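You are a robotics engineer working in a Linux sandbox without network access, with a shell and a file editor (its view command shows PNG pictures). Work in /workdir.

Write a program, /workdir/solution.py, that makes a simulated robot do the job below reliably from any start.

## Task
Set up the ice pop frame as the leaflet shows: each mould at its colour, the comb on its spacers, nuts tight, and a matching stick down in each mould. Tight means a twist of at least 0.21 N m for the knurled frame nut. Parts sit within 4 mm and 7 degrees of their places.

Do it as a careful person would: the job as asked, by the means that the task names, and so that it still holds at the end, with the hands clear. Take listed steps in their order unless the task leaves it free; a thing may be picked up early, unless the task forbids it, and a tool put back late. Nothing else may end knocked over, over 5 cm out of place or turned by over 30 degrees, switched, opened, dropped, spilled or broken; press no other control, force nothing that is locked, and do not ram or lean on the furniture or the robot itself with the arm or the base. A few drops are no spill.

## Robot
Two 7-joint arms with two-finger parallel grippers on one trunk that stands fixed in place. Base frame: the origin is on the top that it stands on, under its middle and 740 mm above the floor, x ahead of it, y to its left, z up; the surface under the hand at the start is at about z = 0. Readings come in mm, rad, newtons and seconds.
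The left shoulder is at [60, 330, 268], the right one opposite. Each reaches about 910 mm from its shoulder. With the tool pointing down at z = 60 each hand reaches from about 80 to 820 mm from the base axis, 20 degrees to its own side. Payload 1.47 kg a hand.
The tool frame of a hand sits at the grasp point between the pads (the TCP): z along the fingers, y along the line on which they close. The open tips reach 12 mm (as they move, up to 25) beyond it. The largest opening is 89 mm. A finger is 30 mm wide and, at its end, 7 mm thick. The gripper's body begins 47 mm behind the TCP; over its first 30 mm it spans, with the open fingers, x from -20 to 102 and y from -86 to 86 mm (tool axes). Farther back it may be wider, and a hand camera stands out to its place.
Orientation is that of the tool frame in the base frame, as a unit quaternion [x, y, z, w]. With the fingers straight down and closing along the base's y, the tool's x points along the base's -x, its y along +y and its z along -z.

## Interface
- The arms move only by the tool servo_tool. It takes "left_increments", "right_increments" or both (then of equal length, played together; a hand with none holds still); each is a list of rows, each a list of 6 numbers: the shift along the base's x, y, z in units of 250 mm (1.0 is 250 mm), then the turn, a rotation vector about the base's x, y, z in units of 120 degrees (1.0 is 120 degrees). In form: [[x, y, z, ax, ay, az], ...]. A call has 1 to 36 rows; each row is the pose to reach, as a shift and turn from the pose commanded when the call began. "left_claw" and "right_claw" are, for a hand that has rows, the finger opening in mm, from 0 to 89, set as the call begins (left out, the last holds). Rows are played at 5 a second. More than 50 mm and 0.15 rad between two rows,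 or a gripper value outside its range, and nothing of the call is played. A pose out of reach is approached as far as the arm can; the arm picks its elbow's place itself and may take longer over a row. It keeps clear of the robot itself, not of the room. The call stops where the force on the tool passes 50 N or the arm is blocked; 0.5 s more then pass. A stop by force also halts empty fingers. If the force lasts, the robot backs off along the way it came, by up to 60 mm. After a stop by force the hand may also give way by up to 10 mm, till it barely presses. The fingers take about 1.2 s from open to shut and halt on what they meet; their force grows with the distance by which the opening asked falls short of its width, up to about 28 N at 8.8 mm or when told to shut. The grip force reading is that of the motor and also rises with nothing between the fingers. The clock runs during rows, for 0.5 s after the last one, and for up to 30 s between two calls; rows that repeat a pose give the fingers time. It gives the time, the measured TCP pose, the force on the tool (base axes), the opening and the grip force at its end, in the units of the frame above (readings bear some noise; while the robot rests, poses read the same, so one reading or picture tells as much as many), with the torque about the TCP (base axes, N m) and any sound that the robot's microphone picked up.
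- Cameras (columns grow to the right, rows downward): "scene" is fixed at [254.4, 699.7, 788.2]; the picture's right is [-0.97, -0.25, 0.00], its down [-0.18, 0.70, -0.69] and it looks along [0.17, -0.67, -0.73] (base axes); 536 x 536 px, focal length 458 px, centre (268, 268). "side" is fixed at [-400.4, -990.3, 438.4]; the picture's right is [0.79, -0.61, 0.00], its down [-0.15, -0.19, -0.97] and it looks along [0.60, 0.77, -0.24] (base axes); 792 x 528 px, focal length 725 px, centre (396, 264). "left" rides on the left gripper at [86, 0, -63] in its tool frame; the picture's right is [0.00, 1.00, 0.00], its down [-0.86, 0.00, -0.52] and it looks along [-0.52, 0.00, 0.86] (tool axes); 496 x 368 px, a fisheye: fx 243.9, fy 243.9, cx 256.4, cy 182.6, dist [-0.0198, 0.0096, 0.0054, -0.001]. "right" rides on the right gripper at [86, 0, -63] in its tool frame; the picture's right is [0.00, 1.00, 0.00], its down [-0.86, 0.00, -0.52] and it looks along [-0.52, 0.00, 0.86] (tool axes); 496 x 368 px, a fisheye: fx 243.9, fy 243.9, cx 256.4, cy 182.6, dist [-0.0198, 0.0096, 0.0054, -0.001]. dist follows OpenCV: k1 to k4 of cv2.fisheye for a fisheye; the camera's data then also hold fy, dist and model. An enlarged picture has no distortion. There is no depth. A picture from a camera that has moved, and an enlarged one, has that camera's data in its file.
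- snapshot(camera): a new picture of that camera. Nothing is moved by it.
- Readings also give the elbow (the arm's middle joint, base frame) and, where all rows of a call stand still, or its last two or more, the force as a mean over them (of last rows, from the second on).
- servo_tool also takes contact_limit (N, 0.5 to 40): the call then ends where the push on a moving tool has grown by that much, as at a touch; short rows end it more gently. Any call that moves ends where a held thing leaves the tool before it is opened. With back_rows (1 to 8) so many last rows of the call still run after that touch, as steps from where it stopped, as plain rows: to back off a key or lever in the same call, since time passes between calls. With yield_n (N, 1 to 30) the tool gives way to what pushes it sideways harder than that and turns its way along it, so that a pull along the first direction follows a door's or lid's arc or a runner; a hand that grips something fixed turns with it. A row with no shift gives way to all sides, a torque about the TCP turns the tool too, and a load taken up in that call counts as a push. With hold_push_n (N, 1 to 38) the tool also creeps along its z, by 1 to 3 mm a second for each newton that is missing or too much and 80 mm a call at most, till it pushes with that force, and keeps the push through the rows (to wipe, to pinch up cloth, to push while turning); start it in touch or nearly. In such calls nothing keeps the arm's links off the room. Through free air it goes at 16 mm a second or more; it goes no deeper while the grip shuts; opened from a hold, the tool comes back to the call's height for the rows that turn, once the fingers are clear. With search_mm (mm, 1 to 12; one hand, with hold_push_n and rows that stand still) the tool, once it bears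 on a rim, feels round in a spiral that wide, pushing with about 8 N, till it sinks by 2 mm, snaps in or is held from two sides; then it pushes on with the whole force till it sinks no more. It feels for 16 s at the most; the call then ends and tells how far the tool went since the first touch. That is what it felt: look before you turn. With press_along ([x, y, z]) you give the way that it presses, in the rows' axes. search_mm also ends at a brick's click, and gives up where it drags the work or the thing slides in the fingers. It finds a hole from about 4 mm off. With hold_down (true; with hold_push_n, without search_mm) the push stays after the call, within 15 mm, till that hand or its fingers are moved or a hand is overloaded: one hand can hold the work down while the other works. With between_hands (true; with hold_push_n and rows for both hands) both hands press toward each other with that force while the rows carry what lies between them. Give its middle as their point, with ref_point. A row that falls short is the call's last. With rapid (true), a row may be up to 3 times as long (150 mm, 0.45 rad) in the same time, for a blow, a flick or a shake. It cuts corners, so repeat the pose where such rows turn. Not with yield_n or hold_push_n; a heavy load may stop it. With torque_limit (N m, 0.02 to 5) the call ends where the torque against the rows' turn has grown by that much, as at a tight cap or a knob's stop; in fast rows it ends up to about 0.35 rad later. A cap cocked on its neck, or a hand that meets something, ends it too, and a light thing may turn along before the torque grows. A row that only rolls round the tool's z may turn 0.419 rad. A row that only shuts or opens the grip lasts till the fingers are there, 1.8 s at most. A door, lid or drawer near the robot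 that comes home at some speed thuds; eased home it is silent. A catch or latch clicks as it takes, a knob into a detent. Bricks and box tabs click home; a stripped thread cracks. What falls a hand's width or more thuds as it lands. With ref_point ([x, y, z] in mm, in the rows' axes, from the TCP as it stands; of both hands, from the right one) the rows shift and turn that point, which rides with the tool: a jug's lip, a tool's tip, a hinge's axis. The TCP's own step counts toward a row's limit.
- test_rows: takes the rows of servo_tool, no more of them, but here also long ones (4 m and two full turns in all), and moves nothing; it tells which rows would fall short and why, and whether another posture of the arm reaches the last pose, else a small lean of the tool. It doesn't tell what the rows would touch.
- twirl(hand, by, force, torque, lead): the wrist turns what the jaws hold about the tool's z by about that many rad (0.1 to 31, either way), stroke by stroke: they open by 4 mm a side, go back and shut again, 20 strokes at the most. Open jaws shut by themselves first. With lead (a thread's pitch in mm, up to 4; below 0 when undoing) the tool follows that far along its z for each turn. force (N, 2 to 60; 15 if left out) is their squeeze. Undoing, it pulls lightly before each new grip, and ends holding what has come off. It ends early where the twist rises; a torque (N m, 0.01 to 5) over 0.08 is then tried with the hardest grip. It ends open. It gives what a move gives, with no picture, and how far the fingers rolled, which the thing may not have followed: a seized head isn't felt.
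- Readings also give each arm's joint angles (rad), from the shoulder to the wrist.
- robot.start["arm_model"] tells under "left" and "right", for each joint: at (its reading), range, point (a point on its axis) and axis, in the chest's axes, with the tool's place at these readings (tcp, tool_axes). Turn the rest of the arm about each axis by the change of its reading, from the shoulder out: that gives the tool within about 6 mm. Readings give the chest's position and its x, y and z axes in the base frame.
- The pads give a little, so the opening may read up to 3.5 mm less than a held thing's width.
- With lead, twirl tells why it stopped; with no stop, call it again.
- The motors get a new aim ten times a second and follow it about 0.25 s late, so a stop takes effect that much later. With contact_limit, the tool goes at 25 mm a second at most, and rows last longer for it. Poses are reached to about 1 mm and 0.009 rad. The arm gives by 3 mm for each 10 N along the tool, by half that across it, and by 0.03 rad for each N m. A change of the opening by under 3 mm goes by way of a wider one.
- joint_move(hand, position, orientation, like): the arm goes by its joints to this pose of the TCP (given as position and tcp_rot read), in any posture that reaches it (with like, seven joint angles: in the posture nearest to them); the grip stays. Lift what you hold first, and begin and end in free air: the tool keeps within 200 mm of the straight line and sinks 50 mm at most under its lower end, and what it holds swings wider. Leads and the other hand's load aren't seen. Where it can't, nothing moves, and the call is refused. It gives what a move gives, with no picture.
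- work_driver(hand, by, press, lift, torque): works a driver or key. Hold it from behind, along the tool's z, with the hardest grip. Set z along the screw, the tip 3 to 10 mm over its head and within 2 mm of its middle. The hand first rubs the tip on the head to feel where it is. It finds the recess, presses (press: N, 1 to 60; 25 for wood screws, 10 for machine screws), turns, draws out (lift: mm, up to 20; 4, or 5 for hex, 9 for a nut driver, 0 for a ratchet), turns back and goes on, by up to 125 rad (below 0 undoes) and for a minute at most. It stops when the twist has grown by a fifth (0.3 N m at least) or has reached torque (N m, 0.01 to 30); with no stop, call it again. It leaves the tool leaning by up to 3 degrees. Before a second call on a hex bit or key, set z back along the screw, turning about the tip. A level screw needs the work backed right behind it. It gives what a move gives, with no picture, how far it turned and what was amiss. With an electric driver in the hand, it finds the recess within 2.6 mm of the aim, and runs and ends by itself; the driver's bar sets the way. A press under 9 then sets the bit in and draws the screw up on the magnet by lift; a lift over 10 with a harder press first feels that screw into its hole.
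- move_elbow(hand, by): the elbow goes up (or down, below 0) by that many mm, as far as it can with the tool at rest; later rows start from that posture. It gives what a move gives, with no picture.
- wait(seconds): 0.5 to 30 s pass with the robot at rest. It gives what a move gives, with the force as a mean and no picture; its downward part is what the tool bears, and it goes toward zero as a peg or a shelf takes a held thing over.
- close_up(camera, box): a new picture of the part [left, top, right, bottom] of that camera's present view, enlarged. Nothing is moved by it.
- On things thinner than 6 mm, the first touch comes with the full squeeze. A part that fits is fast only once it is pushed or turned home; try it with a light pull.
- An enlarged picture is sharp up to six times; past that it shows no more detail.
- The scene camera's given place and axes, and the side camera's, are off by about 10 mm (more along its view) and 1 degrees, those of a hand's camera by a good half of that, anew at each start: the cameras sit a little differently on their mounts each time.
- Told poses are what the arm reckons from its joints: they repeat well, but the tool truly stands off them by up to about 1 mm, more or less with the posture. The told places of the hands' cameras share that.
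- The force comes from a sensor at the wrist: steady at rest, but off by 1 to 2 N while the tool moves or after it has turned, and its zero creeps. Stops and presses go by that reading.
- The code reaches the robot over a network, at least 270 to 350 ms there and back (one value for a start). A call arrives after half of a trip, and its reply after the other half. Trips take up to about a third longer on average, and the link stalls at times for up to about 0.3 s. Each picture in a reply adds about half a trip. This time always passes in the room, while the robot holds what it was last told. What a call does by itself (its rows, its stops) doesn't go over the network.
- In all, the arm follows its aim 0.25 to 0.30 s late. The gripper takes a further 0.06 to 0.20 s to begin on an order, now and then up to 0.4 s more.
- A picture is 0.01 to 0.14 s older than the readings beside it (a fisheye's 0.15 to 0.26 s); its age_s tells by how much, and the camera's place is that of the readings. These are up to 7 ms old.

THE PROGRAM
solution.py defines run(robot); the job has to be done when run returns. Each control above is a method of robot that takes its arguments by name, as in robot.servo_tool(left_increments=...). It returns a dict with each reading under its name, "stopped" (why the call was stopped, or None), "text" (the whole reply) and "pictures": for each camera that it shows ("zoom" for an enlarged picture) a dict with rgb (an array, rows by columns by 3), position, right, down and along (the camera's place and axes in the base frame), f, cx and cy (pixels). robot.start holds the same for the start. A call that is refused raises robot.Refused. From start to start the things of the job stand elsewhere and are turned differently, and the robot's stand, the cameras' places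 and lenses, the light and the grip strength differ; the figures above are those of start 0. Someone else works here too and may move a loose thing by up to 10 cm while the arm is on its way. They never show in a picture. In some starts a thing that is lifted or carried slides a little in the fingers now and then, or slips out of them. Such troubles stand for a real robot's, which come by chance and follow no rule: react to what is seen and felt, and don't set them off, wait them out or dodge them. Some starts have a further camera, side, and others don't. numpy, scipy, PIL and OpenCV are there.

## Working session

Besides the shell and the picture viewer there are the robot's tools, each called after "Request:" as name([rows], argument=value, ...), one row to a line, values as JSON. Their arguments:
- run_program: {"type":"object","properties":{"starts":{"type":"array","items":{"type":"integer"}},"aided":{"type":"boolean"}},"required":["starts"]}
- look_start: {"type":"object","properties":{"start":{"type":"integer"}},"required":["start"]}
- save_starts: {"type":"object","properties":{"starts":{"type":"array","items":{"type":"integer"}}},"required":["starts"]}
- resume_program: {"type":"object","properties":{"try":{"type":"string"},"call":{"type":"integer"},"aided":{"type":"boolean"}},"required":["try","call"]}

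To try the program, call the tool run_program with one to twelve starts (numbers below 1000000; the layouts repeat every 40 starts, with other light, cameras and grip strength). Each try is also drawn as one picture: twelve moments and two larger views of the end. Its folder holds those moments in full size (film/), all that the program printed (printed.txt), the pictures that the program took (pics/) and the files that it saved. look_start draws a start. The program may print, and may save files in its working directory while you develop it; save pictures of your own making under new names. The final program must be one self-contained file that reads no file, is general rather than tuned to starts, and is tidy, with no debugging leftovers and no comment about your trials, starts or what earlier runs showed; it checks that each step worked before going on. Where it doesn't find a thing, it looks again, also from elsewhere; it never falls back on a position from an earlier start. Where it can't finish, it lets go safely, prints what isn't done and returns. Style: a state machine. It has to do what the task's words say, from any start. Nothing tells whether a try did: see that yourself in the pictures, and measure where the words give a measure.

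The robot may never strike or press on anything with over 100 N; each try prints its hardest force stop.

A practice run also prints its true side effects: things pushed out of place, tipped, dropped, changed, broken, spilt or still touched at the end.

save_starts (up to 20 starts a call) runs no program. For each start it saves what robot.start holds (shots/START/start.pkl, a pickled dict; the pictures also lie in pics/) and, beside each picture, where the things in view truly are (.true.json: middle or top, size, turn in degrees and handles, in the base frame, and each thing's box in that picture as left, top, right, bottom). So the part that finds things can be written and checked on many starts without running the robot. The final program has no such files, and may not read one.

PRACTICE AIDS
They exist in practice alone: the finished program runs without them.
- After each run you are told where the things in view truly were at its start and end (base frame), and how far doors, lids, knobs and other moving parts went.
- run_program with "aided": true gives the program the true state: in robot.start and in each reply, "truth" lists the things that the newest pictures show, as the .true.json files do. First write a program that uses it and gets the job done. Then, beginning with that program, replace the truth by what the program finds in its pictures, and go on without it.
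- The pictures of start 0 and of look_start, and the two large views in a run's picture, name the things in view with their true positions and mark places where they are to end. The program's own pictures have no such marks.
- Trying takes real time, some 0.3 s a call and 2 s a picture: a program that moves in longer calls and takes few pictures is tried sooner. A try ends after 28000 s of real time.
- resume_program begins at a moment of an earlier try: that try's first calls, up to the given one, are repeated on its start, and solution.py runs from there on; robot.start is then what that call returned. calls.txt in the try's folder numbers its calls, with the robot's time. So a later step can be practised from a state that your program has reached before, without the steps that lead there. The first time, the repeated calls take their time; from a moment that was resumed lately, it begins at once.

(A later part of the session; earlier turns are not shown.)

```bash
cd /workdir && cat src/h_lookout.py src/b_models.py
```

```text
# ---------------------------------------------------------------- looking

SEEN = 0.55


class Lookout:
    """Keeps the cell's knowledge of the things up to date."""

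    def __init__(self, cell):
        self.cell = cell

    def look(self, points, far, views, arms=None, pitches=(28,), width=None):
        """Adds the most telling new view of these points to the views."""
        arm = self.cell.go_to_see(points, far, views, arms, pitches)
        views.append(arm.picture(np.mean(points, axis=0), width) if width else arm.picture())
        views[-1].robot_bodies += [Body(arm.load.shape, arm.load.pose) for arm in self.cell.arms if arm.load]

    def first_looks(self):
        """Lifts each hand where it is and tips its camera down, to find the table and with it the wall."""
        cell, views = self.cell, []
        balls = np.vstack([arm.balls(arm.linkage.told) for arm in cell.arms] + [STAND_BALLS[:3]])
        for arm in sorted(cell.arms, key=lambda arm: -arm.pose[2, 3]):
            goal = arm.pose @ about(Z * -200, Y * (25 * DEG - np.arcsin(arm.pose[2, 0])))
            goal[2, 3] = 400
            arm.move(between(arm.pose, goal))
            views.append(arm.picture(slope=1.4))
        fixed = [View(picture, Mount(), (), balls) for name, picture in cell.robot.start["pictures"].items()
                 if name not in HANDS]
        cell.table = find_table(views + fixed, [arm.linkage.shoulder for arm in cell.arms])
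        return views

    def survey(self):
        """Finds how the cameras sit on the hands, and every thing on the table. Returns the labels' colours."""
        cell, frame = self.cell, None
        views = [] if cell.table else self.first_looks()
        for count in (9, 11, 13, 15):
            while len(views) < count:
                self.look(cell.table_points(), 470, views)
            for arm in cell.arms:
                shift_mount(arm.mount, views)
            if comb := find_part(views, COMBS, "blue", Ground(cell.table.pose, TABLE_SIZE, 5.0), [], 0):
                fit(views, [Freedom(comb, ON_TABLE)], [], (12, 8, 5, 3), True, self.mount_freedoms(0.1))
                if frame := find_fixture(views, FRAME, cell.table, [comb]):
                    break
        else:
            raise Trouble("the frame or the comb wasn't found")
        cell.frame, cell.things = frame, [frame, comb]
        self.calibrate(views, (4, 3, 2, 2))
        comb.refit(views, cell.things)
        self.find_missing(views)
        near = self.near_views()
        views += near
        self.calibrate(views, (6, 4))
        labels = self.read_labels(views)
        self.calibrate(views, (4, 3, 2, 2))
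        if any(support([view for view in near if view.mount is one.mount], frame, cell.things)[0] < SEEN for one in near):
            raise Trouble("the frame isn't where it was")
        for thing in cell.things:
            fit(views, [thing.freedom() if isinstance(thing, Part) else Freedom(thing, ON_TABLE)], cell.things, (3, 2))
        self.search(views)
        return labels

    def near_views(self):
        """Views of the frame from near by, with each camera and from several sides."""
        near, points = [], apply(self.cell.frame.pose, [[x, 0, PLATE_TOP] for x in SLOTS])
        for arm in self.cell.arms:
            own = []
            with contextlib.suppress(NoWay):
                for pitches in ((0,), (25, -15), (0,)):
                    self.look(points, 230, own, [arm], pitches)
            near += own
        return near

    def mount_freedoms(self, spread):
        """Lets each camera turn about its hand's TCP, and shift by about so many mm."""
        return [Freedom(arm.mount, (spread, spread, 2 * spread, 0.7, 0.7, 0.7), shift(inverse(CAMERA)[:3, 3]))
                for arm in self.cell.arms]

    def calibrate(self, views, reaches):
        """Fits both camera mounts closely, to views of the frame, the comb and their own fingers."""
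        cell = self.cell
        free = [Freedom(body, ON_TABLE) for body in [cell.frame] + cell.parts(COMBS)]
        free += [Freedom(finger, (0.2, 0.2, 0.2, 0, 0, 0)) for view in views[-6:] for finger in view.fingers]
        fit(views, free, cell.things, reaches, mounts=self.mount_freedoms(1.5))

    def read_labels(self, views):
        """Turns the known frame so that its labels are on its -y side, and returns their colours."""
        frame = self.cell.frame
        patch = np.array([[x, -47, z] for x in np.linspace(-17, 17, 6) for z in (58, 62, 72, 76)])
        for _ in range(6):
            readings = []
            for pose in (frame.pose, frame.pose @ turn(Z * np.pi)):
                votes = np.zeros((len(SLOTS), len(COLOURS)))
                for view, (k, x) in itertools.product(views, enumerate(SLOTS)):
                    points = apply(pose, patch + X * x)
                    if unit(view.eye - points[0]) @ pose[:3, 1] < -0.2:
                        shown = view.shows(points, [thing for thing in self.cell.things if thing is not frame])
                        columns, rows = np.int32(np.rint(view.project(points[shown]))).T
                        votes[k] += np.bincount(view.colours[rows, columns], minlength=len(COLOURS))
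                readings.append((votes[:, [COLOURS.index(colour) for colour in FLAVOURS]], pose))
            votes, frame.pose = max(readings, key=lambda reading: reading[0].sum())
            labels = [FLAVOURS[k] for k in votes.argmax(1)]
            if sorted(labels) == sorted(2 * FLAVOURS) and np.all(votes.max(1) > 8 + 0.6 * votes.sum(1)):
                return labels
            sides = [[x, y, 66] for x in SLOTS for y in (-49, 49)]
            self.look(apply(frame.pose, sides), 300, views, pitches=(-15,))
        raise Trouble("the frame's labels can't be read")

    def missing(self):
        shapes = [thing.shape for thing in self.cell.things]
        return ([shape for shape in FIXTURES if shape not in shapes],
                [(kind, colour) for kind, colour, count in PARTS for _ in range(count - len(self.cell.parts(kind, colour)))])

    def find_missing(self, views):
        """Adds to the known things whichever of the missing ones these views show."""
        cell = self.cell
        fixtures, parts = self.missing()
        for shape in fixtures:
            cell.things += filter(None, [find_fixture(views, shape, cell.table, cell.things)])
        ground = Ground(cell.table.pose, TABLE_SIZE, 5.0)
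        for kind, colour in parts:
            part = self.find_seated(views, kind, colour) or find_part(views, kind, colour, ground, cell.things)
            cell.things += filter(None, [part])

    def find_seated(self, views, kind, colour):
        """A part of this kind and colour that sits in a seat where none was known, or None."""
        things = self.cell.things
        for seat in self.cell.seats:
            part = Part(kind, colour, seat.pose)
            if seat.holds(part) and not any(map(seat.holds, self.cell.parts())):
                if part.refit(views, things) > 0.7 and colour_share(views, part, things) > 0.7 and seat.holds(part):
                    return part
        return None

    def search(self, views):
        """Looks over the table from more and more places, as long as a part is missing."""
        for far in (400, 330, 330, 330, 280):
            self.find_missing(views)
            if not self.missing()[1]:
                return
            for _ in range(3):
                self.look(self.cell.table_points(), far, views)
        self.find_missing(views)

    def rescan(self, point):
        """Looks anew around a point, forgets what is no longer where it was, and finds it again."""
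        cell, views = self.cell, []
        for _ in range(3):
            self.look(circle(200, 20, point[:2], 6).tolist() + [[*point[:2], 20]], 370, views)
        self.follow_frame(views)
        cell.things = [thing for thing in cell.things if thing is cell.frame or not self.doubts(views, thing)]
        self.search(views)

    def study(self, part):
        """Finds from near by how a part lies, or that it isn't there."""
        cell, views = self.cell, []
        size = 130 + 2 * part.shape.radius
        for pitches in ((28, 0), (0,), (0, -15)):
            self.look([part.bulk], 150 + size / 2, views, pitches=pitches, width=size)
        self.fit_frame(views)
        cell.things.remove(part)
        found = find_part(views, part.kind, part.colour, Ground(flat(*part.bulk[:2], 0), (size, size), 3.0), cell.things)
        if found:
            found.studied = True
            cell.things.append(found)

    def doubts(self, views, thing, within=2.5):
        """Whether these views should show a good deal of a thing, and don't."""
        others = self.cell.things
        share, tried = support(views, thing, others, within)
        if tried < 0.12 * len(thing.shape.points):
            return False
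        return share < 0.5 or (thing.colour not in (None, "white") and colour_share(views, thing, others) < 0.35)

    def check_around(self, view, point):
        """Makes sure that the things near a point are where they were."""
        things = self.cell.things
        for thing in things:
            if norm(thing.middle - point) < thing.shape.radius + 70 and self.doubts([view], thing, within=4):
                raise Trouble(f"something has changed around {np.round(thing.middle)}")

    def fit_frame(self, views, span=8.0):
        """Fits the frame, with what sits in it. Returns whether these views bear it out."""
        cell, frame = self.cell, self.cell.frame
        group = [frame] + cell.riders
        before, start = [thing.pose for thing in group], frame.pose
        for reach in (0, span):
            frame.pose = shift(-Z * start[2, 3]) @ start
            if reach:
                slide(views, frame, cell.things, reach)
            for rider in group[1:]:
                rider.pose = frame.pose @ inverse(start) @ rider.pose
            fit(views, [Freedom(frame, (4, 4, 0.3, 0, 0, 2), riders=group[1:])], cell.things, (6, 3, 2))
            shares, counts = np.array([support(views, thing, cell.things, within=0.8) for thing in group]).T
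            if shares @ counts >= SEEN * counts.sum():
                return True
            for thing, pose in zip(group, before):
                thing.pose = pose
        return False

    def follow_frame(self, views):
        """Finds the frame again if it has been moved, and takes what sits in it along."""
        cell, frame = self.cell, self.cell.frame
        for _ in range(4):
            if self.fit_frame(views):
                return
            for _ in range(2):
                self.look(apply(frame.pose, oblong(450, 200, 40)), 420, views)
            found = find_fixture(views, FRAME, cell.table, [], least_share=0.3)
            if found:
                half_turn = turn(Z * np.pi * (found.pose[:3, 0] @ frame.pose[:3, 0] < 0))
                change = found.pose @ half_turn @ inverse(frame.pose)
                for thing in [frame] + cell.riders:
                    thing.pose = change @ thing.pose
        raise Trouble("the frame wasn't found again")

    def fit_load(self, arm, views, roll=0.3):
        """Finds how the load sits between the fingers, where it may have slid along the pads and turned on them.

        Its distance from the camera shows least, so that is left as it was unless the picture speaks against it.
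        """
        part, others, start = arm.load, self.cell.things, arm.load.pose
        pads = arm.pose @ shift(Z * (tip_reach(arm.opening) - 7))
        sight = pads @ turn(Y * -46 * DEG)
        guesses = [(0, 0, 0.1, 0, 0.12), (0, 0, 2, 0, 0.04)]
        for skew in (0, 5) if part.kind is MOULDS else (0,):
            guesses += [(angle, 16, 2, skew, -skew / 60) for angle in (0, 7, -7, 15, -15, 25, -25)]
        results = []
        for angle, span, freedom, skew, bonus in guesses:
            part.pose = about(pads[:3, 3], pads[:3, 1] * angle * DEG) @ start
            spread = 3, 0.5, freedom, roll + skew, 0.3 + 2 * freedom, 0.3 + skew
            if span:
                slide(views, part, others, span, (pads[:3, 0], pads[:3, 2]))
            fit(views, [Freedom(part, spread, sight)], others, (10 + 2 * skew, 6 + skew, 3 + skew // 2, 2, 2))
            results.append((support(views, part, others, within=0.3)[0] + bonus, part.pose))
            if len(results) > 1 and max(share for share, _ in results) > 0.85 - 0.03 * skew:
                break
        share, pose = max(results, key=lambda pair: pair[0])
        part.pose = pose if share > 0.5 else start
        arm.load_in_tool = inverse(arm.pose) @ part.pose
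        return share > 0.5


# ---------------------------------------------------------------- the things of the job

SLOTS = (np.arange(6) - 2.5) * 48
STUDS = (-170.0, 170.0)
PLATE_TOP, STUD_TOP = 80.0, 130.0
RIM_FOOT, MOULD_TOP = 70.0, 84.0
SPACER_TOP, COMB_TOP, NUT_TOP = 22.0, 12.0, 18.0
BLADE_TOP, STICK_TOP = 71.0, 116.0
CUPS = [(60 * i, 43 * j) for i in (-1, 0, 1) for j in (-1, 1)]
TABLE_SIZE = np.array([812.0, 1287.0])

FRAME = Shape(
    [block(372, 90, 77, PLATE_TOP), block(296, 3, 54, PLATE_TOP + 0.4, (0, -45.5), drawn=False)]
    + [block(3, 90, 0, 77, (x, 0), drawn=False) for x in (-184.5, 184.5)]
    + [block(372, 90, 0, 4, drawn=False)]
    + [Solid(circle(7.9, PLATE_TOP, (x, 0)), circle(7.9, STUD_TOP - 0.9, (x, 0)), circle(6.1, STUD_TOP, (x, 0)))
       for x in STUDS],
    [(np.array([[-148, -47, PLATE_TOP], [148, -47, PLATE_TOP]]), np.array([Z, -Z]))]
    + [(oblong(27.6, 51.6, PLATE_TOP, at=(x, 0)), Z) for x in SLOTS]
    + [(oblong(27.6, 51.6, 77, at=(x, 0)), np.array([-Y, X, Y, -X])) for x in SLOTS],
    spacing=2.5,
    boxes=[box(372, 92, 0, PLATE_TOP, (0, -1))] + [box(8, 8, PLATE_TOP, STUD_TOP, (x, 0), 4) for x in STUDS])
MOULD = Shape(
    [Solid(oblong(32, 56, RIM_FOOT, 8), oblong(32, 56, MOULD_TOP, 8)),
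     Solid(oblong(19, 43, 0, 6), oblong(26, 50, RIM_FOOT, 7))],
    [(oblong(21.6, 45.6, MOULD_TOP, 4), Z)],
    boxes=[box(32, 56, RIM_FOOT, MOULD_TOP, corner=8), box(24, 48, 0, RIM_FOOT, corner=6)])
SPACER = Shape(
    [Solid(circle(20, 0), circle(20, SPACER_TOP))], [(circle(11.6, SPACER_TOP), Z), (circle(11.6, 0), -Z)],
    spacing=1.5, boxes=[box(20, 20, 0, SPACER_TOP, corner=10)])
COMB = Shape(
    [block(368, 36, 0, COMB_TOP)],
    [(oblong(13, 17, COMB_TOP, at=(x, 0)), Z) for x in SLOTS] + [(circle(9.5, COMB_TOP, (x, 0)), Z) for x in STUDS]
    + [(oblong(4, 9.5, COMB_TOP, at=(x, -13.25)), Z) for x in SLOTS],
    spacing=2.5, boxes=[box(368, 36, 0, COMB_TOP)])
NUT = Shape(
    [Solid(circle(27.2, 6), circle(27.2, NUT_TOP - 1.5), circle(26, NUT_TOP)), Solid(circle(18, 0), circle(18, 6))],
    [(circle(8.4, NUT_TOP), Z)],
    spacing=1.6, boxes=[box(28, 28, 6, NUT_TOP, corner=14), box(18, 18, 0, 6, corner=9)])
STICK = Shape(
    [Solid(oblong(12, 16, BLADE_TOP, 3, steps=2), oblong(12, 16, STICK_TOP - 3, 3, steps=2),
           oblong(9, 12, STICK_TOP, 3, steps=2)),
     Solid(oblong(1, 8, 0), oblong(3, 10, 6), oblong(3, 10, BLADE_TOP))],
    spacing=1.5, boxes=[box(12, 16, BLADE_TOP, STICK_TOP, corner=3), box(3, 10, 0, BLADE_TOP)])
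RACK = Shape(
    [block(180, 160, 0, 5.5)] + [block(30, 54, 5.5, 29, at, drawn=False) for at in CUPS],
    [(oblong(sx, sy, 29, corner, at, 1), Z) for at in CUPS for sx, sy, corner in ((23, 47, 3), (30.4, 54.6, 4))],
    spacing=6, boxes=[box(180, 160, 0, 6)] + [box(31, 55, 0, 29, at, 5) for at in CUPS])
HOLDER = Shape([block(150, 110, 0, 74)], spacing=5, boxes=[box(151, 111, 0, 75)])
LEAFLET = Shape(
    [Solid(oblong(408, 2, 6), oblong(408, 2, 264, at=(0, 152))), block(408, 195, 0, 3, (0, 97), drawn=False)],
    spacing=10,
    boxes=[box(410, 60, 0, 305, (0, 27), pose=turn(X * -30.5 * DEG)), box(410, 200, 0, 5, (0, 98)),
           box(410, 100, 0, 170, (0, 150))])
TABLE = Shape(
    [block(*TABLE_SIZE, -1, 0)], spacing=8,
    boxes=[box(1000, 5000, 0, 3000, (TABLE_SIZE[0] / 2 + 505, 0)),
           box(1000, 5000, 100, 3000, (TABLE_SIZE[0] / 2 + 465, 0)),
           box(900, 1000, 0, 180, (0, TABLE_SIZE[1] / 2 + 650)),
           box(5000, 1000, 0, 3000, (0, -TABLE_SIZE[1] / 2 - 750))])


def tip_reach(opening):
    """How far the finger tips reach beyond the TCP."""
    return np.sqrt(55 ** 2 - ((opening - 18) / 2) ** 2) - 30


def finger_layer(width, start, end, inner, outer, corner, drawn=True):
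    rings = [oblong(width, end - start, depth, corner, (0, (start + end) / 2), 3) for depth in (inner, outer)]
    return Solid(*[apply(turn(X * -np.pi / 2), ring) for ring in rings], drawn=drawn)


FINGER = Shape([finger_layer(29, 0.7, 40, 0, 1.5, 4.5), finger_layer(30, 0, 40, 1.5, 7.3, 4.5),
                finger_layer(16, 10, 55, 7.3, 13.8, 6)], spacing=1.5)
KNUCKLE = Shape([Solid(oblong(28, 60, -85, at=(0, 14)), oblong(28, 52, -66, at=(0, 18)),
                       oblong(28, 18, -39, at=(0, 7)))], spacing=50)
PALM = Shape([Solid(oblong(66, 90, -135), oblong(44, 100, -47))], spacing=50)

COLUMN = Shape([Solid(circle(127, 0), circle(127, 8)), Solid(circle(104, 8), circle(94, 50), circle(94, 310)),
                block(50, 60, 15, 60, (-72, 0))], spacing=50,
               boxes=[box(130, 130, 0, 30, corner=65), box(141, 141, 27, 98, corner=8), box(130, 130, 98, 260, corner=25)])
STAND = Shape([Solid(circle(104, 0, (-10, 0)), circle(104, 45, (-10, 0))), block(190, 60, 45, 100, (-40, 0)),
               Solid(circle(44, 100, (-35, 0)), circle(44, 300, (-62, 0)))], spacing=50)


def finger_poses(opening):
    return [turn(Z * side) @ shift([0, opening / 2, tip_reach(opening)]) for side in (0, np.pi)]


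NO_BALLS = np.zeros((0, 4))
FINGER_BALLS = np.array(
    [[x, 3.7, z, 3.7] for x in (-11.3, -3.8, 3.8, 11.3) for z in (-3.7, -10)]
    + [[x, 3.7, z, 3.7] for x in (-11.3, 11.3) for z in (-17, -24, -31, -37)]
    + [[x, 9.5, z, 5] for x in (-3.3, 3.3) for z in (-14, -22, -30, -38)])
PALM_BALLS = np.array(
    [[0, y, -66, 22] for y in (-31, -10, 10, 31)] + [[0, y, -98, 29] for y in (-20, 20)]
    + [[-38, 0, -92, 20], [-38, 0, -112, 20], [86, 0, -63, 20], [62, 0, -80, 9], [45, 0, -91, 9]]
    + [[0, 0, z, 43] for z in (-135, -170, -205, -245)])


@functools.cache
def hand_balls(opening):
    """Balls (x, y, z, radius) that cover a hand, in the tool frame."""
    link = np.linspace([6, opening / 2 + 12, tip_reach(opening) - 47, 7.5],
                       [6, 47 + 0.37 * opening, -37 - 0.35 * opening, 6.5], 5)
    links = [link * [x, y, 1, 1] for x in (-1, 1) for y in (-1, 1)]
    return np.vstack([move_balls(pose, FINGER_BALLS) for pose in finger_poses(opening)] + links + [PALM_BALLS])


def move_balls(pose, balls):
    return np.c_[apply(pose, balls[:, :3]), balls[:, 3]]


@functools.cache
def shape_balls(shape):
    """Balls that cover a shape's boxes."""
    balls = []
    for pose, half, _ in shape.boxes:
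        counts = np.ceil(half / 9.5).astype(int)
        cells = itertools.product(*[(2 * np.arange(n) + 1 - n) / n for n in counts])
        balls += [[*apply(pose, half * cell), 0.85 * norm(half / counts)] for cell in cells]
    return np.array(balls)


class Kind:
    """A kind of loose part.

    Its rests are the turns by which it may lie, and its likenesses the half turns that keep its outline. It is
    gripped at one height, across one of its widths (by the hand's yaw), with the tips one of its depths beyond.
    """

    def __init__(self, name, shape, rests, likenesses, grip_height, widths, depths, bulk=None):
        self.name, self.shape = name, shape
        self.grip_height, self.widths, self.depths = grip_height, widths, depths
        self.is_round = len(widths) > 4
        self.rests = [np.eye(4)] + [turn(vector * DEG) for vector in rests]
        corners = (bulk or shape).corners
        self.middle = (corners.min(0) + corners.max(0)) / 2
        self.size = np.ptp(corners, axis=0)
        self.likenesses = [about(self.middle, axis * np.pi) for axis in likenesses]
        hull, dice = ConvexHull(corners), np.random.default_rng(0)
        a, b, c = corners[hull.simplices].transpose(1, 0, 2)
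        areas = np.cumsum(norm(np.cross(b - a, c - a)))
        faces = np.searchsorted(areas, (np.arange(160) + 0.5) / 160 * areas[-1])
        self.skin = np.einsum("nk,nkj->nj", dice.dirichlet([1, 1, 1], 160), corners[hull.simplices[faces]])
        self.skin_normals = hull.equations[faces, :3] * hull.area / 160
        self.area = hull.area


MOULDS = Kind("mould", MOULD, [Y * 84.7, X * 84.7, Y * 180], [], 77, {0: 56, 90: 32, 180: 56, 270: 32}, (5, 1))
SPACERS = Kind("spacer", SPACER, [Y * 90], [], 13, dict.fromkeys(range(0, 360, 5), 20), (8, 3))
COMBS = Kind("comb", COMB, [], [Z], 6, {0: 36, 180: 36}, (4.7, 1))
NUTS = Kind("nut", NUT, [Y * 90, Y * 180], [Y], 12, dict.fromkeys(range(0, 360, 5), 28), (7, 3))
STICKS = Kind("stick", STICK, [Y * 90, X * 90], [Y], 98, {0: 16, 90: 12, 180: 16, 270: 12}, (13, 3, -1),
              bulk=STICK.solids[0])
FLAVOURS = ("orange", "pink", "green")
PARTS = ([(MOULDS, colour, 2) for colour in FLAVOURS] + [(SPACERS, "white", 2), (COMBS, "blue", 1), (NUTS, "yellow", 2)]
         + [(STICKS, colour, 2) for colour in FLAVOURS])
```

```bash
cd /workdir && cat src/c_vision.py src/d_search.py; cat exp/dp.py exp/drop.py; cat tr.sh
```

```text
# ---------------------------------------------------------------- pictures

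HUES = {"orange": (12, 42), "yellow": (43, 70), "green": (105, 175), "blue": (200, 245), "pink": (305, 357)}
COLOURS = ["dark", "white"] + list(HUES)
BALL_POINTS = 1.08 * unit(np.array([v for v in itertools.product((-1, 0, 1), repeat=3) if any(v)], float))


class Body:
    """A shape somewhere in the room. One that moves between views may be there only in one of them."""

    def __init__(self, shape, pose, colour=None, only_in=None):
        self.shape, self.pose, self.colour, self.only_in = shape, pose, colour, only_in

    @property
    def middle(self):
        return apply(self.pose, self.shape.middle)

    @property
    def heights(self):
        return apply(self.pose, self.shape.corners)[:, 2]

    def hides(self, eye, points):
        back = inverse(self.pose)
        return self.shape.hides(apply(back, eye), apply(back, points))


class Mount:
    """How a camera truly sits, from where it is said to sit."""

    def __init__(self):
        self.pose = np.eye(4)


class View:
    """A picture without distortion, with its camera, and the robot's parts as bodies and balls."""

    def __init__(self, picture, mount, robot_bodies=(), balls=NO_BALLS):
        self.rgb = cv2.GaussianBlur(np.asarray(picture["rgb"], np.float32), (0, 0), 0.7)
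        self.size = np.array(self.rgb.shape[1::-1])
        self.told = camera_pose(picture)
        self.f = picture["f"]
        self.centre = np.array([picture["cx"], picture["cy"]]) - 0.5
        self.mount, self.robot_bodies = mount, list(robot_bodies)
        local = apply(inverse(self.told), balls[:, :3])
        aside = np.abs(local[:, :2]) - 1.6 * balls[:, 3:]
        self.balls = balls[np.all(aside * self.f < local[:, 2:] * self.size / 2, axis=1) & (local[:, 2] > 0)]
        self.colours = sort_colours(self.rgb)

    @property
    def pose(self):
        return self.told @ self.mount.pose

    @property
    def eye(self):
        return self.pose[:3, 3]

    @property
    def fingers(self):
        return [Body(FINGER, body.pose, "dark", only_in=self) for body in self.robot_bodies if body.shape is FINGER]

    def project(self, points):
        local = apply(inverse(self.pose), points)
        return self.centre + self.f * local[..., :2] / np.maximum(local[..., 2:], 1.0)

    def at_height(self, pixels, z):
        """The points at height z that these pixels show."""
        rays = np.c_[(pixels - self.centre) / self.f, np.ones(len(pixels))] @ self.pose[:3, :3].T
        return self.eye + rays * (z - self.eye[2]) / np.minimum(rays[:, 2:], -0.01)

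    def holds(self, pixels, border=0):
        return np.all((pixels >= border) & (pixels <= self.size - 1 - border), axis=-1)

    def behind_arm(self, points):
        rays, centres = points - self.eye, self.balls[:, :3] - self.eye
        along = np.clip(unit(rays) @ centres.T, 0, norm(rays)[:, None])
        apart = np.sum(centres ** 2, axis=1) - 2 * along * (unit(rays) @ centres.T) + along ** 2
        return np.any(apart < self.balls[:, 3] ** 2, axis=1)

    def shows(self, points, bodies=()):
        shown = self.holds(self.project(points), 5) & ~self.behind_arm(points)
        for body in itertools.chain(bodies, self.robot_bodies):
            shown &= ~body.hides(self.eye, points)
        return shown

    def scale(self, point):
        """Pixels for each mm at this point."""
        return self.f / max(apply(inverse(self.pose), point)[2], 40.0)

    def mask(self, colour):
        return self.colours == COLOURS.index(colour)

    def covered(self, bodies, grow=0, balls=()):
        """The pixels that these bodies and balls cover, grown by so many."""
        clouds = [apply(body.pose, solid.corners) for body in bodies for solid in body.shape.solids]
        covered = np.zeros(self.colours.shape, np.uint8)
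        for cloud in clouds + [ball[:3] + ball[3] * BALL_POINTS for ball in balls]:
            if apply(inverse(self.pose), cloud)[:, 2].max() > 20:
                corners = np.int32(np.clip(self.project(cloud), -9000, 9000) * 8)
                cv2.fillConvexPoly(covered, cv2.convexHull(corners), 1, shift=3)
        return cv2.dilate(covered, np.ones((2 * grow + 1,) * 2, np.uint8)) > 0

    def open_pixels(self, bodies=(), grow=1):
        return ~self.covered(self.robot_bodies, 3, self.balls) & ~self.covered(bodies, grow)


def camera_pose(picture):
    pose = shift(picture["position"])
    axes = np.column_stack([picture["right"], picture["down"], picture["along"]])
    pose[:3, :3] = Rotation.from_matrix(axes).as_matrix()
    return pose


def sort_colours(rgb):
    """Each pixel's index in COLOURS, once the cast of the grey surroundings is taken out."""
    some = rgb[::4, ::4].reshape(-1, 3)
    grey = some[(np.ptp(some, axis=1) < 0.25 * some.max(1)) & (some.max(1) > 35) & (some.max(1) < 245)]
    cast = grey.mean(0) if len(grey) > 200 else np.ones(3)
    hue, strength, value = cv2.split(cv2.cvtColor(rgb * np.float32(cast.mean() / cast), cv2.COLOR_RGB2HSV))
    table_value = np.percentile(grey.max(1), 35) if len(grey) > 200 else 80
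    nearby = cv2.medianBlur(np.uint8(np.minimum(value, 255)), 45)
    colours = np.uint8((strength < 0.27) & (value > np.minimum(np.clip(1.55 * table_value, 85, 150), 1.22 * nearby + 6)))
    vivid = (strength > 0.27) & (strength * value > 14)
    for name, (low, high) in HUES.items():
        colours[vivid & (hue >= low) & (hue <= high) & ((name != "blue") | (strength > 0.42))] = COLOURS.index(name)
    return colours


def sample(image, pixels):
    pixels = np.float32(pixels)
    return cv2.remap(image, pixels[..., 0], pixels[..., 1], cv2.INTER_LINEAR, borderMode=cv2.BORDER_REPLICATE)


# ---------------------------------------------------------------- fitting shapes to pictures

class Trace:
    """The edges that a body should show in a view, and what the picture holds across each of them."""

    def __init__(self, view, body, others, reach, by_colour=False):
        shape, camera = body.shape, view.pose
        eye = apply(inverse(body.pose), camera[:3, 3])
        sight = eye - shape.points
        front_a = np.sum(shape.face_a * sight, axis=1) > 0
        front_b = np.sum(shape.face_b * sight, axis=1) > 0
        outline = front_a != front_b
        index = np.flatnonzero(outline if by_colour else outline | (shape.sharp & front_a))
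        index = index[view.holds(view.project(apply(body.pose, shape.points[index])), 3) & (body.only_in in (None, view))]
        index = index[~shape.hides(eye, shape.points[index]) | shape.on_rim[index]]
        index = index[~view.behind_arm(apply(body.pose, shape.points[index]))]
        if by_colour:
            beside = shape.points[index] + 0.6 * (shape.face_a + shape.face_b)[index]
            index = index[~shape.hides(eye, eye + 3 * (beside - eye))]
        for other in itertools.chain(others, view.robot_bodies):
            if other is not body and len(index) and may_overlap(camera[:3, 3], body, other):
                index = index[~other.hides(camera[:3, 3], apply(body.pose, shape.points[index]))]
        self.index, self.reach = index, reach
        if not len(index):
            return
        axes = body.pose[:3, :3].T
        self.points = apply(body.pose, shape.points[index])
        self.pixels = view.project(self.points)
        along = unit(view.project(self.points + 0.1 * shape.tangents[index] @ axes) - self.pixels)
        outward = view.project(self.points + 0.1 * (shape.face_a + shape.face_b)[index] @ axes) - self.pixels
        self.across = across = along[:, ::-1] * [1, -1]
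        across[np.sum(across * outward, axis=1) < 0] *= -1
        local = apply(inverse(camera), self.points)
        slope = np.c_[across, -np.sum(across * local[:, :2], axis=1) / local[:, 2]]
        self.gain = (slope * view.f / local[:, 2:]) @ camera[:3, :3].T
        line = self.pixels[:, None] + np.arange(-reach - 2, reach + 3)[:, None] * across[:, None]
        image = np.float32(view.mask(body.colour)) if by_colour else view.rgb
        profile = sum(sample(image, line + k * along[:, None]) for k in (-1.5, 0, 1.5)) / 3
        if by_colour:
            profile = ndimage.gaussian_filter1d(profile, 1.0, axis=1)
            self.contrast = 10 * np.maximum(profile[:, :-2] - profile[:, 2:], 0)
        else:
            change = norm(profile[:, 2:] - profile[:, :-2])
            self.contrast = change / (3 + 0.035 * profile[:, 1:-1].mean(2))

    def edges(self):
        """For each point, how many pixels off its likeliest edge lies, and how clear that is (0 to 1)."""
        before, here, after = self.contrast[:, :-2], self.contrast[:, 1:-1], self.contrast[:, 2:]
        steps = np.arange(-self.reach, self.reach + 1)
        peak = (here >= before) & (here > after) & (here > 0.8)
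        clear = np.where(peak, here / (here + 2), 0)
        best = np.argmax(clear * np.exp(-np.square(steps / self.reach)), axis=1)
        pick = np.arange(len(best)), best
        a, b, c = before[pick], here[pick], after[pick]
        return steps[best] + np.clip(0.5 * (c - a) / np.maximum(2 * b - a - c, 1e-6), -0.5, 0.5), clear[pick]


def may_overlap(eye, a, b):
    to_a, to_b = a.middle - eye, b.middle - eye
    far_a, far_b = np.sqrt(to_a @ to_a), np.sqrt(to_b @ to_b)
    if far_a < a.shape.radius or far_b < b.shape.radius:
        return True
    return to_a @ to_b > far_a * far_b * np.cos(np.arcsin(a.shape.radius / far_a) + np.arcsin(b.shape.radius / far_b))


class Freedom:
    """How far a fit may move a thing and its riders: the spread of three shifts (mm) and three turns (degrees)."""

    def __init__(self, thing, spread, axes=None, riders=()):
        self.things = [thing, *riders]
        self.spread = np.array(spread, float) * [1, 1, 1, DEG, DEG, DEG] + 1e-7
        self.axes = shift(thing.middle) if axes is None else axes
        self.first = [thing.pose for thing in self.things]
        self.moved = np.zeros(6)

    def move(self, step):
        self.moved += step
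        for thing, first in zip(self.things, self.first):
            thing.pose = self.axes @ shift(self.moved[:3]) @ turn(self.moved[3:]) @ inverse(self.axes) @ first


def pixel_rates(trace, axes):
    """How the traced edges move in the picture with shifts along and turns about these axes."""
    lever = np.cross(trace.points - axes[:3, 3], trace.gain)
    return np.c_[trace.gain @ axes[:3, :3], lever @ axes[:3, :3]]


ON_TABLE = (30, 30, 0, 0, 0, 20)
ANY_WAY = (30, 30, 30, 20, 20, 20)
ARM_ERROR = np.array([0.4, 0.4, 0.4, 0.06 * DEG, 0.06 * DEG, 0.06 * DEG])


def fit(views, bodies, others=(), reaches=(8, 4, 2, 2), by_colour=False, mounts=()):
    """Moves bodies and camera mounts (given as Freedoms) until their edges lie on those in the views.

    With several views, each camera may also stand a little off its told place.
    """
    free = list(bodies) + list(mounts)
    size = 6 * len(free)
    stiffness = np.concatenate([f.spread for f in free]) ** -2
    slack = np.diag((ARM_ERROR * (1 if len(views) > 1 else 1e-3)) ** -2)
    for reach in reaches:
        equations = []
        for view in views:
            rows = []
            for k, body, thing in [(k, body, thing) for k, body in enumerate(bodies) for thing in body.things]:
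                trace = Trace(view, thing, others, reach, by_colour)
                if len(trace.index):
                    rates = np.zeros((len(trace.index), size + 6))
                    rates[:, 6 * k:6 * k + 6] = pixel_rates(trace, body.axes @ shift(body.moved[:3]))
                    rates[:, size:] = -pixel_rates(trace, view.pose)
                    for j, mount in enumerate(mounts, len(bodies)):
                        if view.mount in mount.things:
                            rates[:, 6 * j:6 * j + 6] = -pixel_rates(trace, view.told @ mount.axes)
                    rows.append((rates, *trace.edges()))
            if rows:
                equations.append([np.concatenate(column) for column in zip(*rows)])
        errors = [offsets for _, offsets, _ in equations]
        for tolerance in (0.7 * reach, 0.45 * reach, 0.3 * reach, 0.3 * reach):
            matrix = np.diag(stiffness)
            pull = -stiffness * np.concatenate([f.moved for f in free])
            own_shares = []
            for (rates, offsets, clear), error in zip(equations, errors):
                weight = clear / np.square(1 + np.square(error / tolerance)) / max(1.0, 0.3 * reach) ** 2
                sums = (rates.T * weight) @ np.c_[rates, offsets]
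                own = np.linalg.solve(sums[size:, size:-1] + slack, sums[size:])
                rest = sums[:size] - sums[:size, size:-1] @ own
                matrix += rest[:, :size]
                pull += rest[:, -1]
                own_shares.append(own)
            step = np.linalg.solve(matrix, pull)
            errors = [offsets - rates @ np.r_[step, own[:, -1] - own[:, :size] @ step]
                      for (rates, offsets, _), own in zip(equations, own_shares)]
        for k, freedom in enumerate(free):
            freedom.move(step[6 * k:6 * k + 6])


def slide(views, body, others, span, directions=(X, Y), by_colour=False):
    """Shifts a body by up to span along two directions, to where most of its edges meet edges."""
    steps = np.linspace(-span, span, 41)
    moves = (steps[:, None, None] * directions[0] + steps[None, :, None] * directions[1]).reshape(-1, 3)
    votes = np.zeros(len(moves))
    for view in views:
        probe = Trace(view, body, others, 1, by_colour)
        if not len(probe.index):
            continue
        reach = int(np.clip(1.2 * span * np.median(norm(probe.gain)), 3, 150))
        trace = Trace(view, body, others, reach, by_colour)
        clear = ndimage.maximum_filter1d(trace.contrast / (trace.contrast + 2), 1 + 2 * (reach // 25), axis=1)
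        clear = ndimage.gaussian_filter1d(clear, 0.5 + reach / 40, axis=1)
        clear = np.pad(clear - clear.mean(1, keepdims=True), ((0, 0), (1, 1)))
        column = np.clip(np.rint(trace.gain @ moves.T).astype(int) + reach + 2, 0, 2 * reach + 4)
        votes += np.take_along_axis(clear, column, axis=1).sum(0)
    body.pose = shift(moves[np.argmax((votes + 1e-6) * (1 - 0.1 * norm(moves) / span))]) @ body.pose


def shift_mount(mount, views):
    """Shifts a hand camera's mount to where the outlines of its fingers are dark inside and lighter outside."""
    mount.pose, votes = np.eye(4), 0
    moves = np.array(list(itertools.product(range(-16, 17), range(-16, 17), range(-26, 27, 2))), np.float32)
    for view in (view for view in views if view.mount is mount):
        shade = np.log(view.rgb.max(2) + 20)
        for finger in view.fingers:
            trace = Trace(view, finger, [], 1, by_colour=True)
            local = np.float32(apply(inverse(view.pose), trace.points[::2])) - moves[:, None]
            pixels, step = view.centre + view.f * local[..., :2] / local[..., 2:], 2 * trace.across[::2]
            votes = votes + np.tanh(3 * (sample(shade, pixels + step) - sample(shade, pixels - step))).sum(1)
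< truncated lines 302-309 >
..., body, others, int(np.clip(1.5 * within * view.scale(body.middle), 4, 12)))
        if len(trace.index):
            offsets, clear = trace.edges()
            found += np.sum((clear > 0) & (np.abs(offsets) < np.maximum(1.2, within * norm(trace.gain))))
            tried += len(offsets)
    return found / max(tried, 1), tried


# ---------------------------------------------------------------- finding things

class Ground:
    """A grid over a part of the room, on which views are laid as if all that they show were at one height."""

    def __init__(self, pose, size, cell):
        self.counts = [fft.next_fast_len(int(side / cell)) for side in size]
        self.cell = cell
        self.pose = pose @ shift([-cell * self.counts[0] / 2, -cell * self.counts[1] / 2, 0])
        rows, columns = np.indices(self.counts[::-1]) * cell
        self.points = apply(self.pose, np.dstack([columns, rows, 0 * rows]))

    def lay(self, view, image, z):
        relative = inverse(view.pose) @ self.pose @ shift(Z * z)
        lens = np.array([[view.f, 0, view.centre[0]], [0, view.f, view.centre[1]], Z])
        warp = lens @ relative[:3, [0, 1, 3]] * [self.cell, self.cell, 1]
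        laid = cv2.warpPerspective(image, warp, self.counts, flags=cv2.INTER_LINEAR | cv2.WARP_INVERSE_MAP)
        laid[(self.points + Z * z - view.eye) @ view.pose[:3, 2] < 30] = 0
        return laid

    def edges(self, views, z, known=()):
        """The edges at height z on which the views agree: their strength, and twice their angle as its phase."""
        total, count = 0, 1.5
        for view in views:
            shown = self.lay(view, np.uint8(view.open_pixels(known)), z)
            shown = cv2.erode(shown, np.ones((5, 5), np.uint8))
            laid = self.lay(view, np.log(cv2.GaussianBlur(view.rgb, (0, 0), self.cell / 5) + 25), z)
            slope = cv2.Sobel(laid, -1, 1, 0) + 1j * cv2.Sobel(laid, -1, 0, 1)
            doubled = np.square(slope).mean(2)
            total, count = total + shown * doubled / (np.abs(doubled) + 0.15), count + shown
        return ndimage.gaussian_filter(total / count, 0.8)

    def match(self, views, shape, heights, yaws, known=(), bears=()):
        """The likeliest level poses of a shape, by its edges at these heights. It may have to bear some points."""
        layers = []
        for z in heights:
            level = (np.abs(shape.points[:, 2] - z) < 0.1) & (np.abs(shape.tangents[:, 2]) < 0.1)
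            spectrum = fft.fft2(self.edges(views, z, known).astype(np.complex64))
            layers.append((spectrum, shape.points[level] @ [1, 1j, 0], shape.tangents[level] @ [1, 1j, 0]))
        peaks = []
        for yaw in yaws:
            total = 0
            for spectrum, points, tangents in layers:
                cells = points * np.exp(1j * yaw) / self.cell
                marks = np.zeros_like(spectrum)
                marks[np.rint(cells.imag).astype(int), np.rint(cells.real).astype(int)] = -tangents ** 2
                total = total + spectrum * np.conj(fft.fft2(marks) * np.complex64(np.exp(2j * yaw)))
            score = fft.ifft2(total).real
            turned = turn(Z * (yaw + heading(self.pose[:3, 0])))
            for point in bears:
                score *= np.all(np.abs((point - self.points) @ turned[:3, :2]) < shape.high[:2] - 30, axis=2)
            best = np.unravel_index(np.argmax(score), score.shape)
            peaks.append((score[best], shift(self.points[best]) @ turned))
        poses = []
        for _, pose in sorted(peaks, key=lambda peak: -peak[0]):
            if all(norm(apply(pose, shape.corners) - apply(other, shape.corners)).max() > 8 * self.cell
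                   for other in poses):
                poses.append(pose)
        return poses[:6]


def find_table(views, shoulders):
    ground = Ground(flat(350, 0, 0), (2300, 2700), 9.0)
    return Body(TABLE, ground.match(views, TABLE, [0], np.arange(-75, 76) * DEG, bears=shoulders)[0])


SOCKETS = {(MOULD, RACK): np.array([[x, y, 8.0] for x, y in CUPS]),
           (STICK, HOLDER): np.array([[x, y, 4.0] for x in (-48, 0, 48) for y in (-30, 30)])}
FIXTURES = {FRAME: ([PLATE_TOP], np.arange(0, 180, 1.5), None), LEAFLET: ([6, 264], np.arange(-130, -49, 1.5), None),
            RACK: ([5.5, 29], np.arange(0, 180, 3), "white"), HOLDER: ([74], np.arange(0, 180, 4), "white")}


def find_fixture(views, shape, table, known, least_share=0.45):
    """The frame, the leaflet, the rack or the stick holder, or None if the views don't show it well."""
    heights, yaws, colour = FIXTURES[shape]
    best, best_share = None, least_share
    for pose in Ground(table.pose, TABLE_SIZE, 4.0).match(views, shape, heights, yaws * DEG, known):
        body = Body(shape, pose, colour)
        fit(views, [Freedom(body, ON_TABLE)], known, (4, 2))
        share = support(views, body, known)[0] * (min(1, 0.4 + colour_share(views, body, known)) if colour else 1)
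        if share > best_share:
            best, best_share = body, share
        if best_share > 0.75:
            break
    return best


def colour_share(views, body, others):
    """The share of a body's open outline that has its colour."""
    others = [other for other in others if other is not body]
    solid = body.shape.solids[0]
    points = apply(body.pose, np.vstack([solid.middle + share * (solid.corners - solid.middle) for share in (0.4, 0.8)]))
    right = total = 1
    for view in views:
        shown = view.shows(points, [other for other in others if may_overlap(view.eye, body, other)])
        columns, rows = np.int32(np.rint(view.project(points[shown]))).T
        right, total = right + view.mask(body.colour)[rows, columns].sum(), total + len(rows)
    return right / total


class Part(Body):
    """A part of the job. It is at rest if it lies flat on the table or sits in a socket, and else it may lean."""

    def __init__(self, kind, colour, pose):
        super().__init__(kind.shape, pose, colour)
        self.kind = kind
        self.at_rest = self.studied = False
        self.seat = None

    def __str__(self):
        return f"{self.colour} {self.kind.name}"

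    @property
    def bulk(self):
        return apply(self.pose, self.kind.middle)

    def balls(self):
        return move_balls(self.pose, shape_balls(self.shape))

    def freedom(self):
        return Freedom(self, (30, 30, 0, 0, 0, 0 if self.stands_round else 20) if self.at_rest else (3, 3, 3, 5, 5, 5))

    @property
    def stands_round(self):
        return self.kind.is_round and abs(self.pose[2, 2]) > 0.9

    def settle(self, bodies, lean=10 * DEG, gap=9.0):
        """Sets the part level on what is under it, if it is within that lean and gap of lying so."""
        twins = [self.pose @ turn(Z * angle) for angle in np.arange(0, 360, 3 if self.kind.is_round else 180) * DEG]
        twins += [twin @ about(self.kind.middle, X * np.pi) for twin in twins if self.kind is SPACERS]
        twin, rest = max(itertools.product(twins, self.kind.rests), key=lambda pair: pair[0][2, :3] @ pair[1][2, :3])
        levelling = lean_between(twin[:3, :3] @ rest[2, :3], Z)
        pose = about(self.bulk, levelling) @ twin
        levels = [0.0]
        for body in bodies:
            local = apply(inverse(body.pose), self.bulk)
            if body is self or np.any(local[:2] < body.shape.low[:2]) or np.any(local[:2] > body.shape.high[:2]):
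                continue
            levels.append(apply(body.pose, body.shape.solids[0].corners)[:, 2].max())
            for socket in SOCKETS.get((self.shape, body.shape), []):
                if norm(local - self.kind.middle - socket) < 14 and tilt_of(self.pose) < 2 * lean:
                    self.pose, self.at_rest = body.pose @ shift(socket), True
                    return
        above = min(apply(pose, self.shape.corners)[:, 2].min() - np.array(levels), key=abs)
        if norm(levelling) < lean and abs(above) < gap:
            self.pose = shift(-Z * above) @ pose
            self.at_rest = self.heights.min() < 7

    def close_in(self, views, others):
        """Fits the part roughly, by the outline of its colour, from a few mm and degrees away."""
        scale = max(view.scale(self.bulk) * view.holds(view.project(self.bulk)) for view in views)
        if scale > 1.5 or not self.at_rest:
            reaches = np.clip(np.int32(scale * np.array([8, 6, 4, 3, 2, 2])), 3, 24)
            fit(views, [self.freedom() if self.at_rest else Freedom(self, ANY_WAY)], others, reaches, by_colour=True)

    def refit(self, views, others, span=0.0):
        """Fits the part anew, from up to span away and in each of its likenesses. Returns its share of support."""
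        start, results = self.pose, []
        for bonus, likeness in zip((0.02, 0), [np.eye(4)] + self.kind.likenesses):
            self.pose = start @ likeness
            if self.kind is STICKS and self.pose[2, 2] < -0.7:
                continue
            if span:
                slide(views, self, others, span)
            fit(views, [self.freedom()], others, (6, 3, 2, 2) if span else (3, 2, 2))
            results.append((support(views, self, others)[0] + bonus, self.pose))
        share, self.pose = max(results, key=lambda pair: pair[0])
        return share


class Evidence:
    """For each view, how much each pixel speaks for or against a part of one kind and colour that isn't known yet."""

    def __init__(self, views, kind, colour, known):
        self.views, self.kind, self.weights = views, kind, []
        for view in views:
            own = view.mask(colour)
            fresh = own & view.open_pixels()
            for body in known:
                if (body.colour or "white") == colour:
                    over = [other for other in known if other.heights.min() > body.heights.max()]
                    fresh &= ~view.covered([body], 2 if colour == "white" else 1) | view.covered(over)
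            _, patches, stats, middles = cv2.connectedComponentsWithStats(np.uint8(fresh))
            scales = np.array([view.scale(point) for point in view.at_height(np.nan_to_num(middles), 60)])
            vast = stats[:, cv2.CC_STAT_AREA] > 1.2 * kind.area * scales ** 2
            weight = np.where(view.mask("dark") & ~view.covered(known), -1.0, -0.35)
            weight[own] = 0
            weight[fresh] = np.where(view.covered([b for b in known if b.colour is None]), 0.5, 1.0)[fresh]
            weight[fresh & vast[patches]] = -0.1
            self.weights.append(np.float32(weight * view.open_pixels()))

    def likely_points(self, ground, count, dice):
        """Points drawn from where the views agree on the colour."""
        heights = np.arange(8, 145, 12)
        votes = np.array([sum(ground.lay(view, weight, z) for view, weight in zip(self.views, self.weights))
                          for z in heights], float)
        votes = np.maximum(votes - 0.4 * votes.max(), 0) ** 2 + 1e-12
        layer, *cell = np.unravel_index(dice.choice(votes.size, count, p=votes.ravel() / votes.sum()), votes.shape)
        return ground.points[tuple(cell)] + heights[layer, None] * Z

    def score(self, middles, axes):
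        """The weighted area that a part's outline covers in all views, for many poses at once."""
        skin = np.float32((self.kind.skin - self.kind.middle) @ axes.transpose(0, 2, 1) + middles[:, None])
        total = 0
        for view, weight in zip(self.views, self.weights):
            pixels = np.float32(view.project(skin))
            areas = np.abs(np.einsum("hj,hjk->hk", unit(view.eye - middles), axes) @ self.kind.skin_normals.T) / 2
            total = total + np.sum(areas * cv2.remap(weight, pixels, None, cv2.INTER_LINEAR), axis=1)
        return total

    def evolve(self, middles, axes, tipping, dice):
        """The best score and pose that grow out of these poses by ever smaller random changes."""
        for spread in np.geomspace(1, 0.12, 9):
            lowest = ((self.kind.shape.corners - self.kind.middle) @ axes[:, 2].T).min(0)
            middles[:, 2] = np.maximum(middles[:, 2], -lowest)
            scores = self.score(middles, axes)
            order = np.argsort(-scores)
            kept = np.r_[order[:10], np.repeat(order[:20], 9)]
            middles, axes = middles[kept], axes[kept]
            steps = dice.normal(size=(2, 180, 3)) * spread
            middles[10:] += np.einsum("hjk,hk->hj", axes[10:], steps[0] * (2 + 0.07 * self.kind.size))
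            angle = min(0.3, 16 / self.kind.size.max())
            axes[10:] = Rotation.from_rotvec(steps[1] * [tipping, tipping, 1] * angle).as_matrix() @ axes[10:]
        pose = shift(middles[0])
        pose[:3, :3] = axes[0]
        return scores.max(), pose @ shift(-self.kind.middle)


def find_part(views, kind, colour, ground, known, least_share=0.5):
    """The likeliest part of this kind and colour besides the known things, or None."""
    evidence, dice = Evidence(views, kind, colour, known), np.random.default_rng(len(views))
    middles = evidence.likely_points(ground, 500, dice)
    yaws = Rotation.from_rotvec(dice.uniform(0, 2 * np.pi, (500, 1)) * Z).as_matrix()
    found = [evidence.evolve(middles.copy(), yaws @ rest[:3, :3], 0, dice) for rest in kind.rests]
    top, pose = max(found, key=lambda pair: pair[0])
    for _ in range(5 * (kind in (MOULDS, STICKS))):
        middles = apply(pose, kind.middle) + 5 * dice.normal(size=(500, 3))
        found.append(evidence.evolve(middles, Rotation.random(500, dice).as_matrix(), 1, dice))
    top = max(score for score, _ in found)
    best, best_merit = None, 0.0
    for score, pose in found:
        if score > max(0.75 * top, 0.17 * kind.area):
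            part = Part(kind, colour, pose)
            part.settle(known, gap=60 if kind is COMBS else 9)
            part.close_in(views, known)
            share = part.refit(views, known)
            merit = share + 0.5 * score / top + 0.12 * part.at_rest + 0.06 * (tilt_of(part.pose) < 0.01)
            if share >= least_share and merit > best_merit:
                best, best_merit = part, merit
    return best
DROPS={'stick':.35}
_DR={'on':False,'rng':None,'n':0}
_carry=Job.carry;_move=Arm.move
@functools.wraps(_carry)
def _c(s):
    if _DR['rng'] is None: _DR['rng']=np.random.default_rng(int(abs(sum(s.cell.robot.start['left_position'])*1000+s.cell.robot.start['pictures']['left']['f']*977)))
    _DR['on']=_DR['rng'].random()<DROPS.get(s.transfer.part.kind.name,0) and s.tries<1
    try: return _carry(s)
    finally: _DR['on']=False
Job.carry=_c
def _m(s,poses,claw=None):
    if not(_DR['on'] and s.load and len(poses)>5): return _move(s,poses,claw)
    _DR['on']=False
    k=int(_DR['rng'].integers(1,len(poses)-3));_move(s,poses[:k])
    LOG.note('DROP',s.load,_sh(s.load.pose))
    load,s.load=s.load,None
    s.play(poses[k:k+3],min(s.opening+4,OPEN));s.load=load
    s.play([s.aim],0)
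    _move(s,poses[k+3:])
Arm.move=_m
#!/bin/bash
# tr.sh run pattern before after
grep -m1 -B$3 -A$4 "$2" runs/$1/notes.txt | cut -c1-170
```

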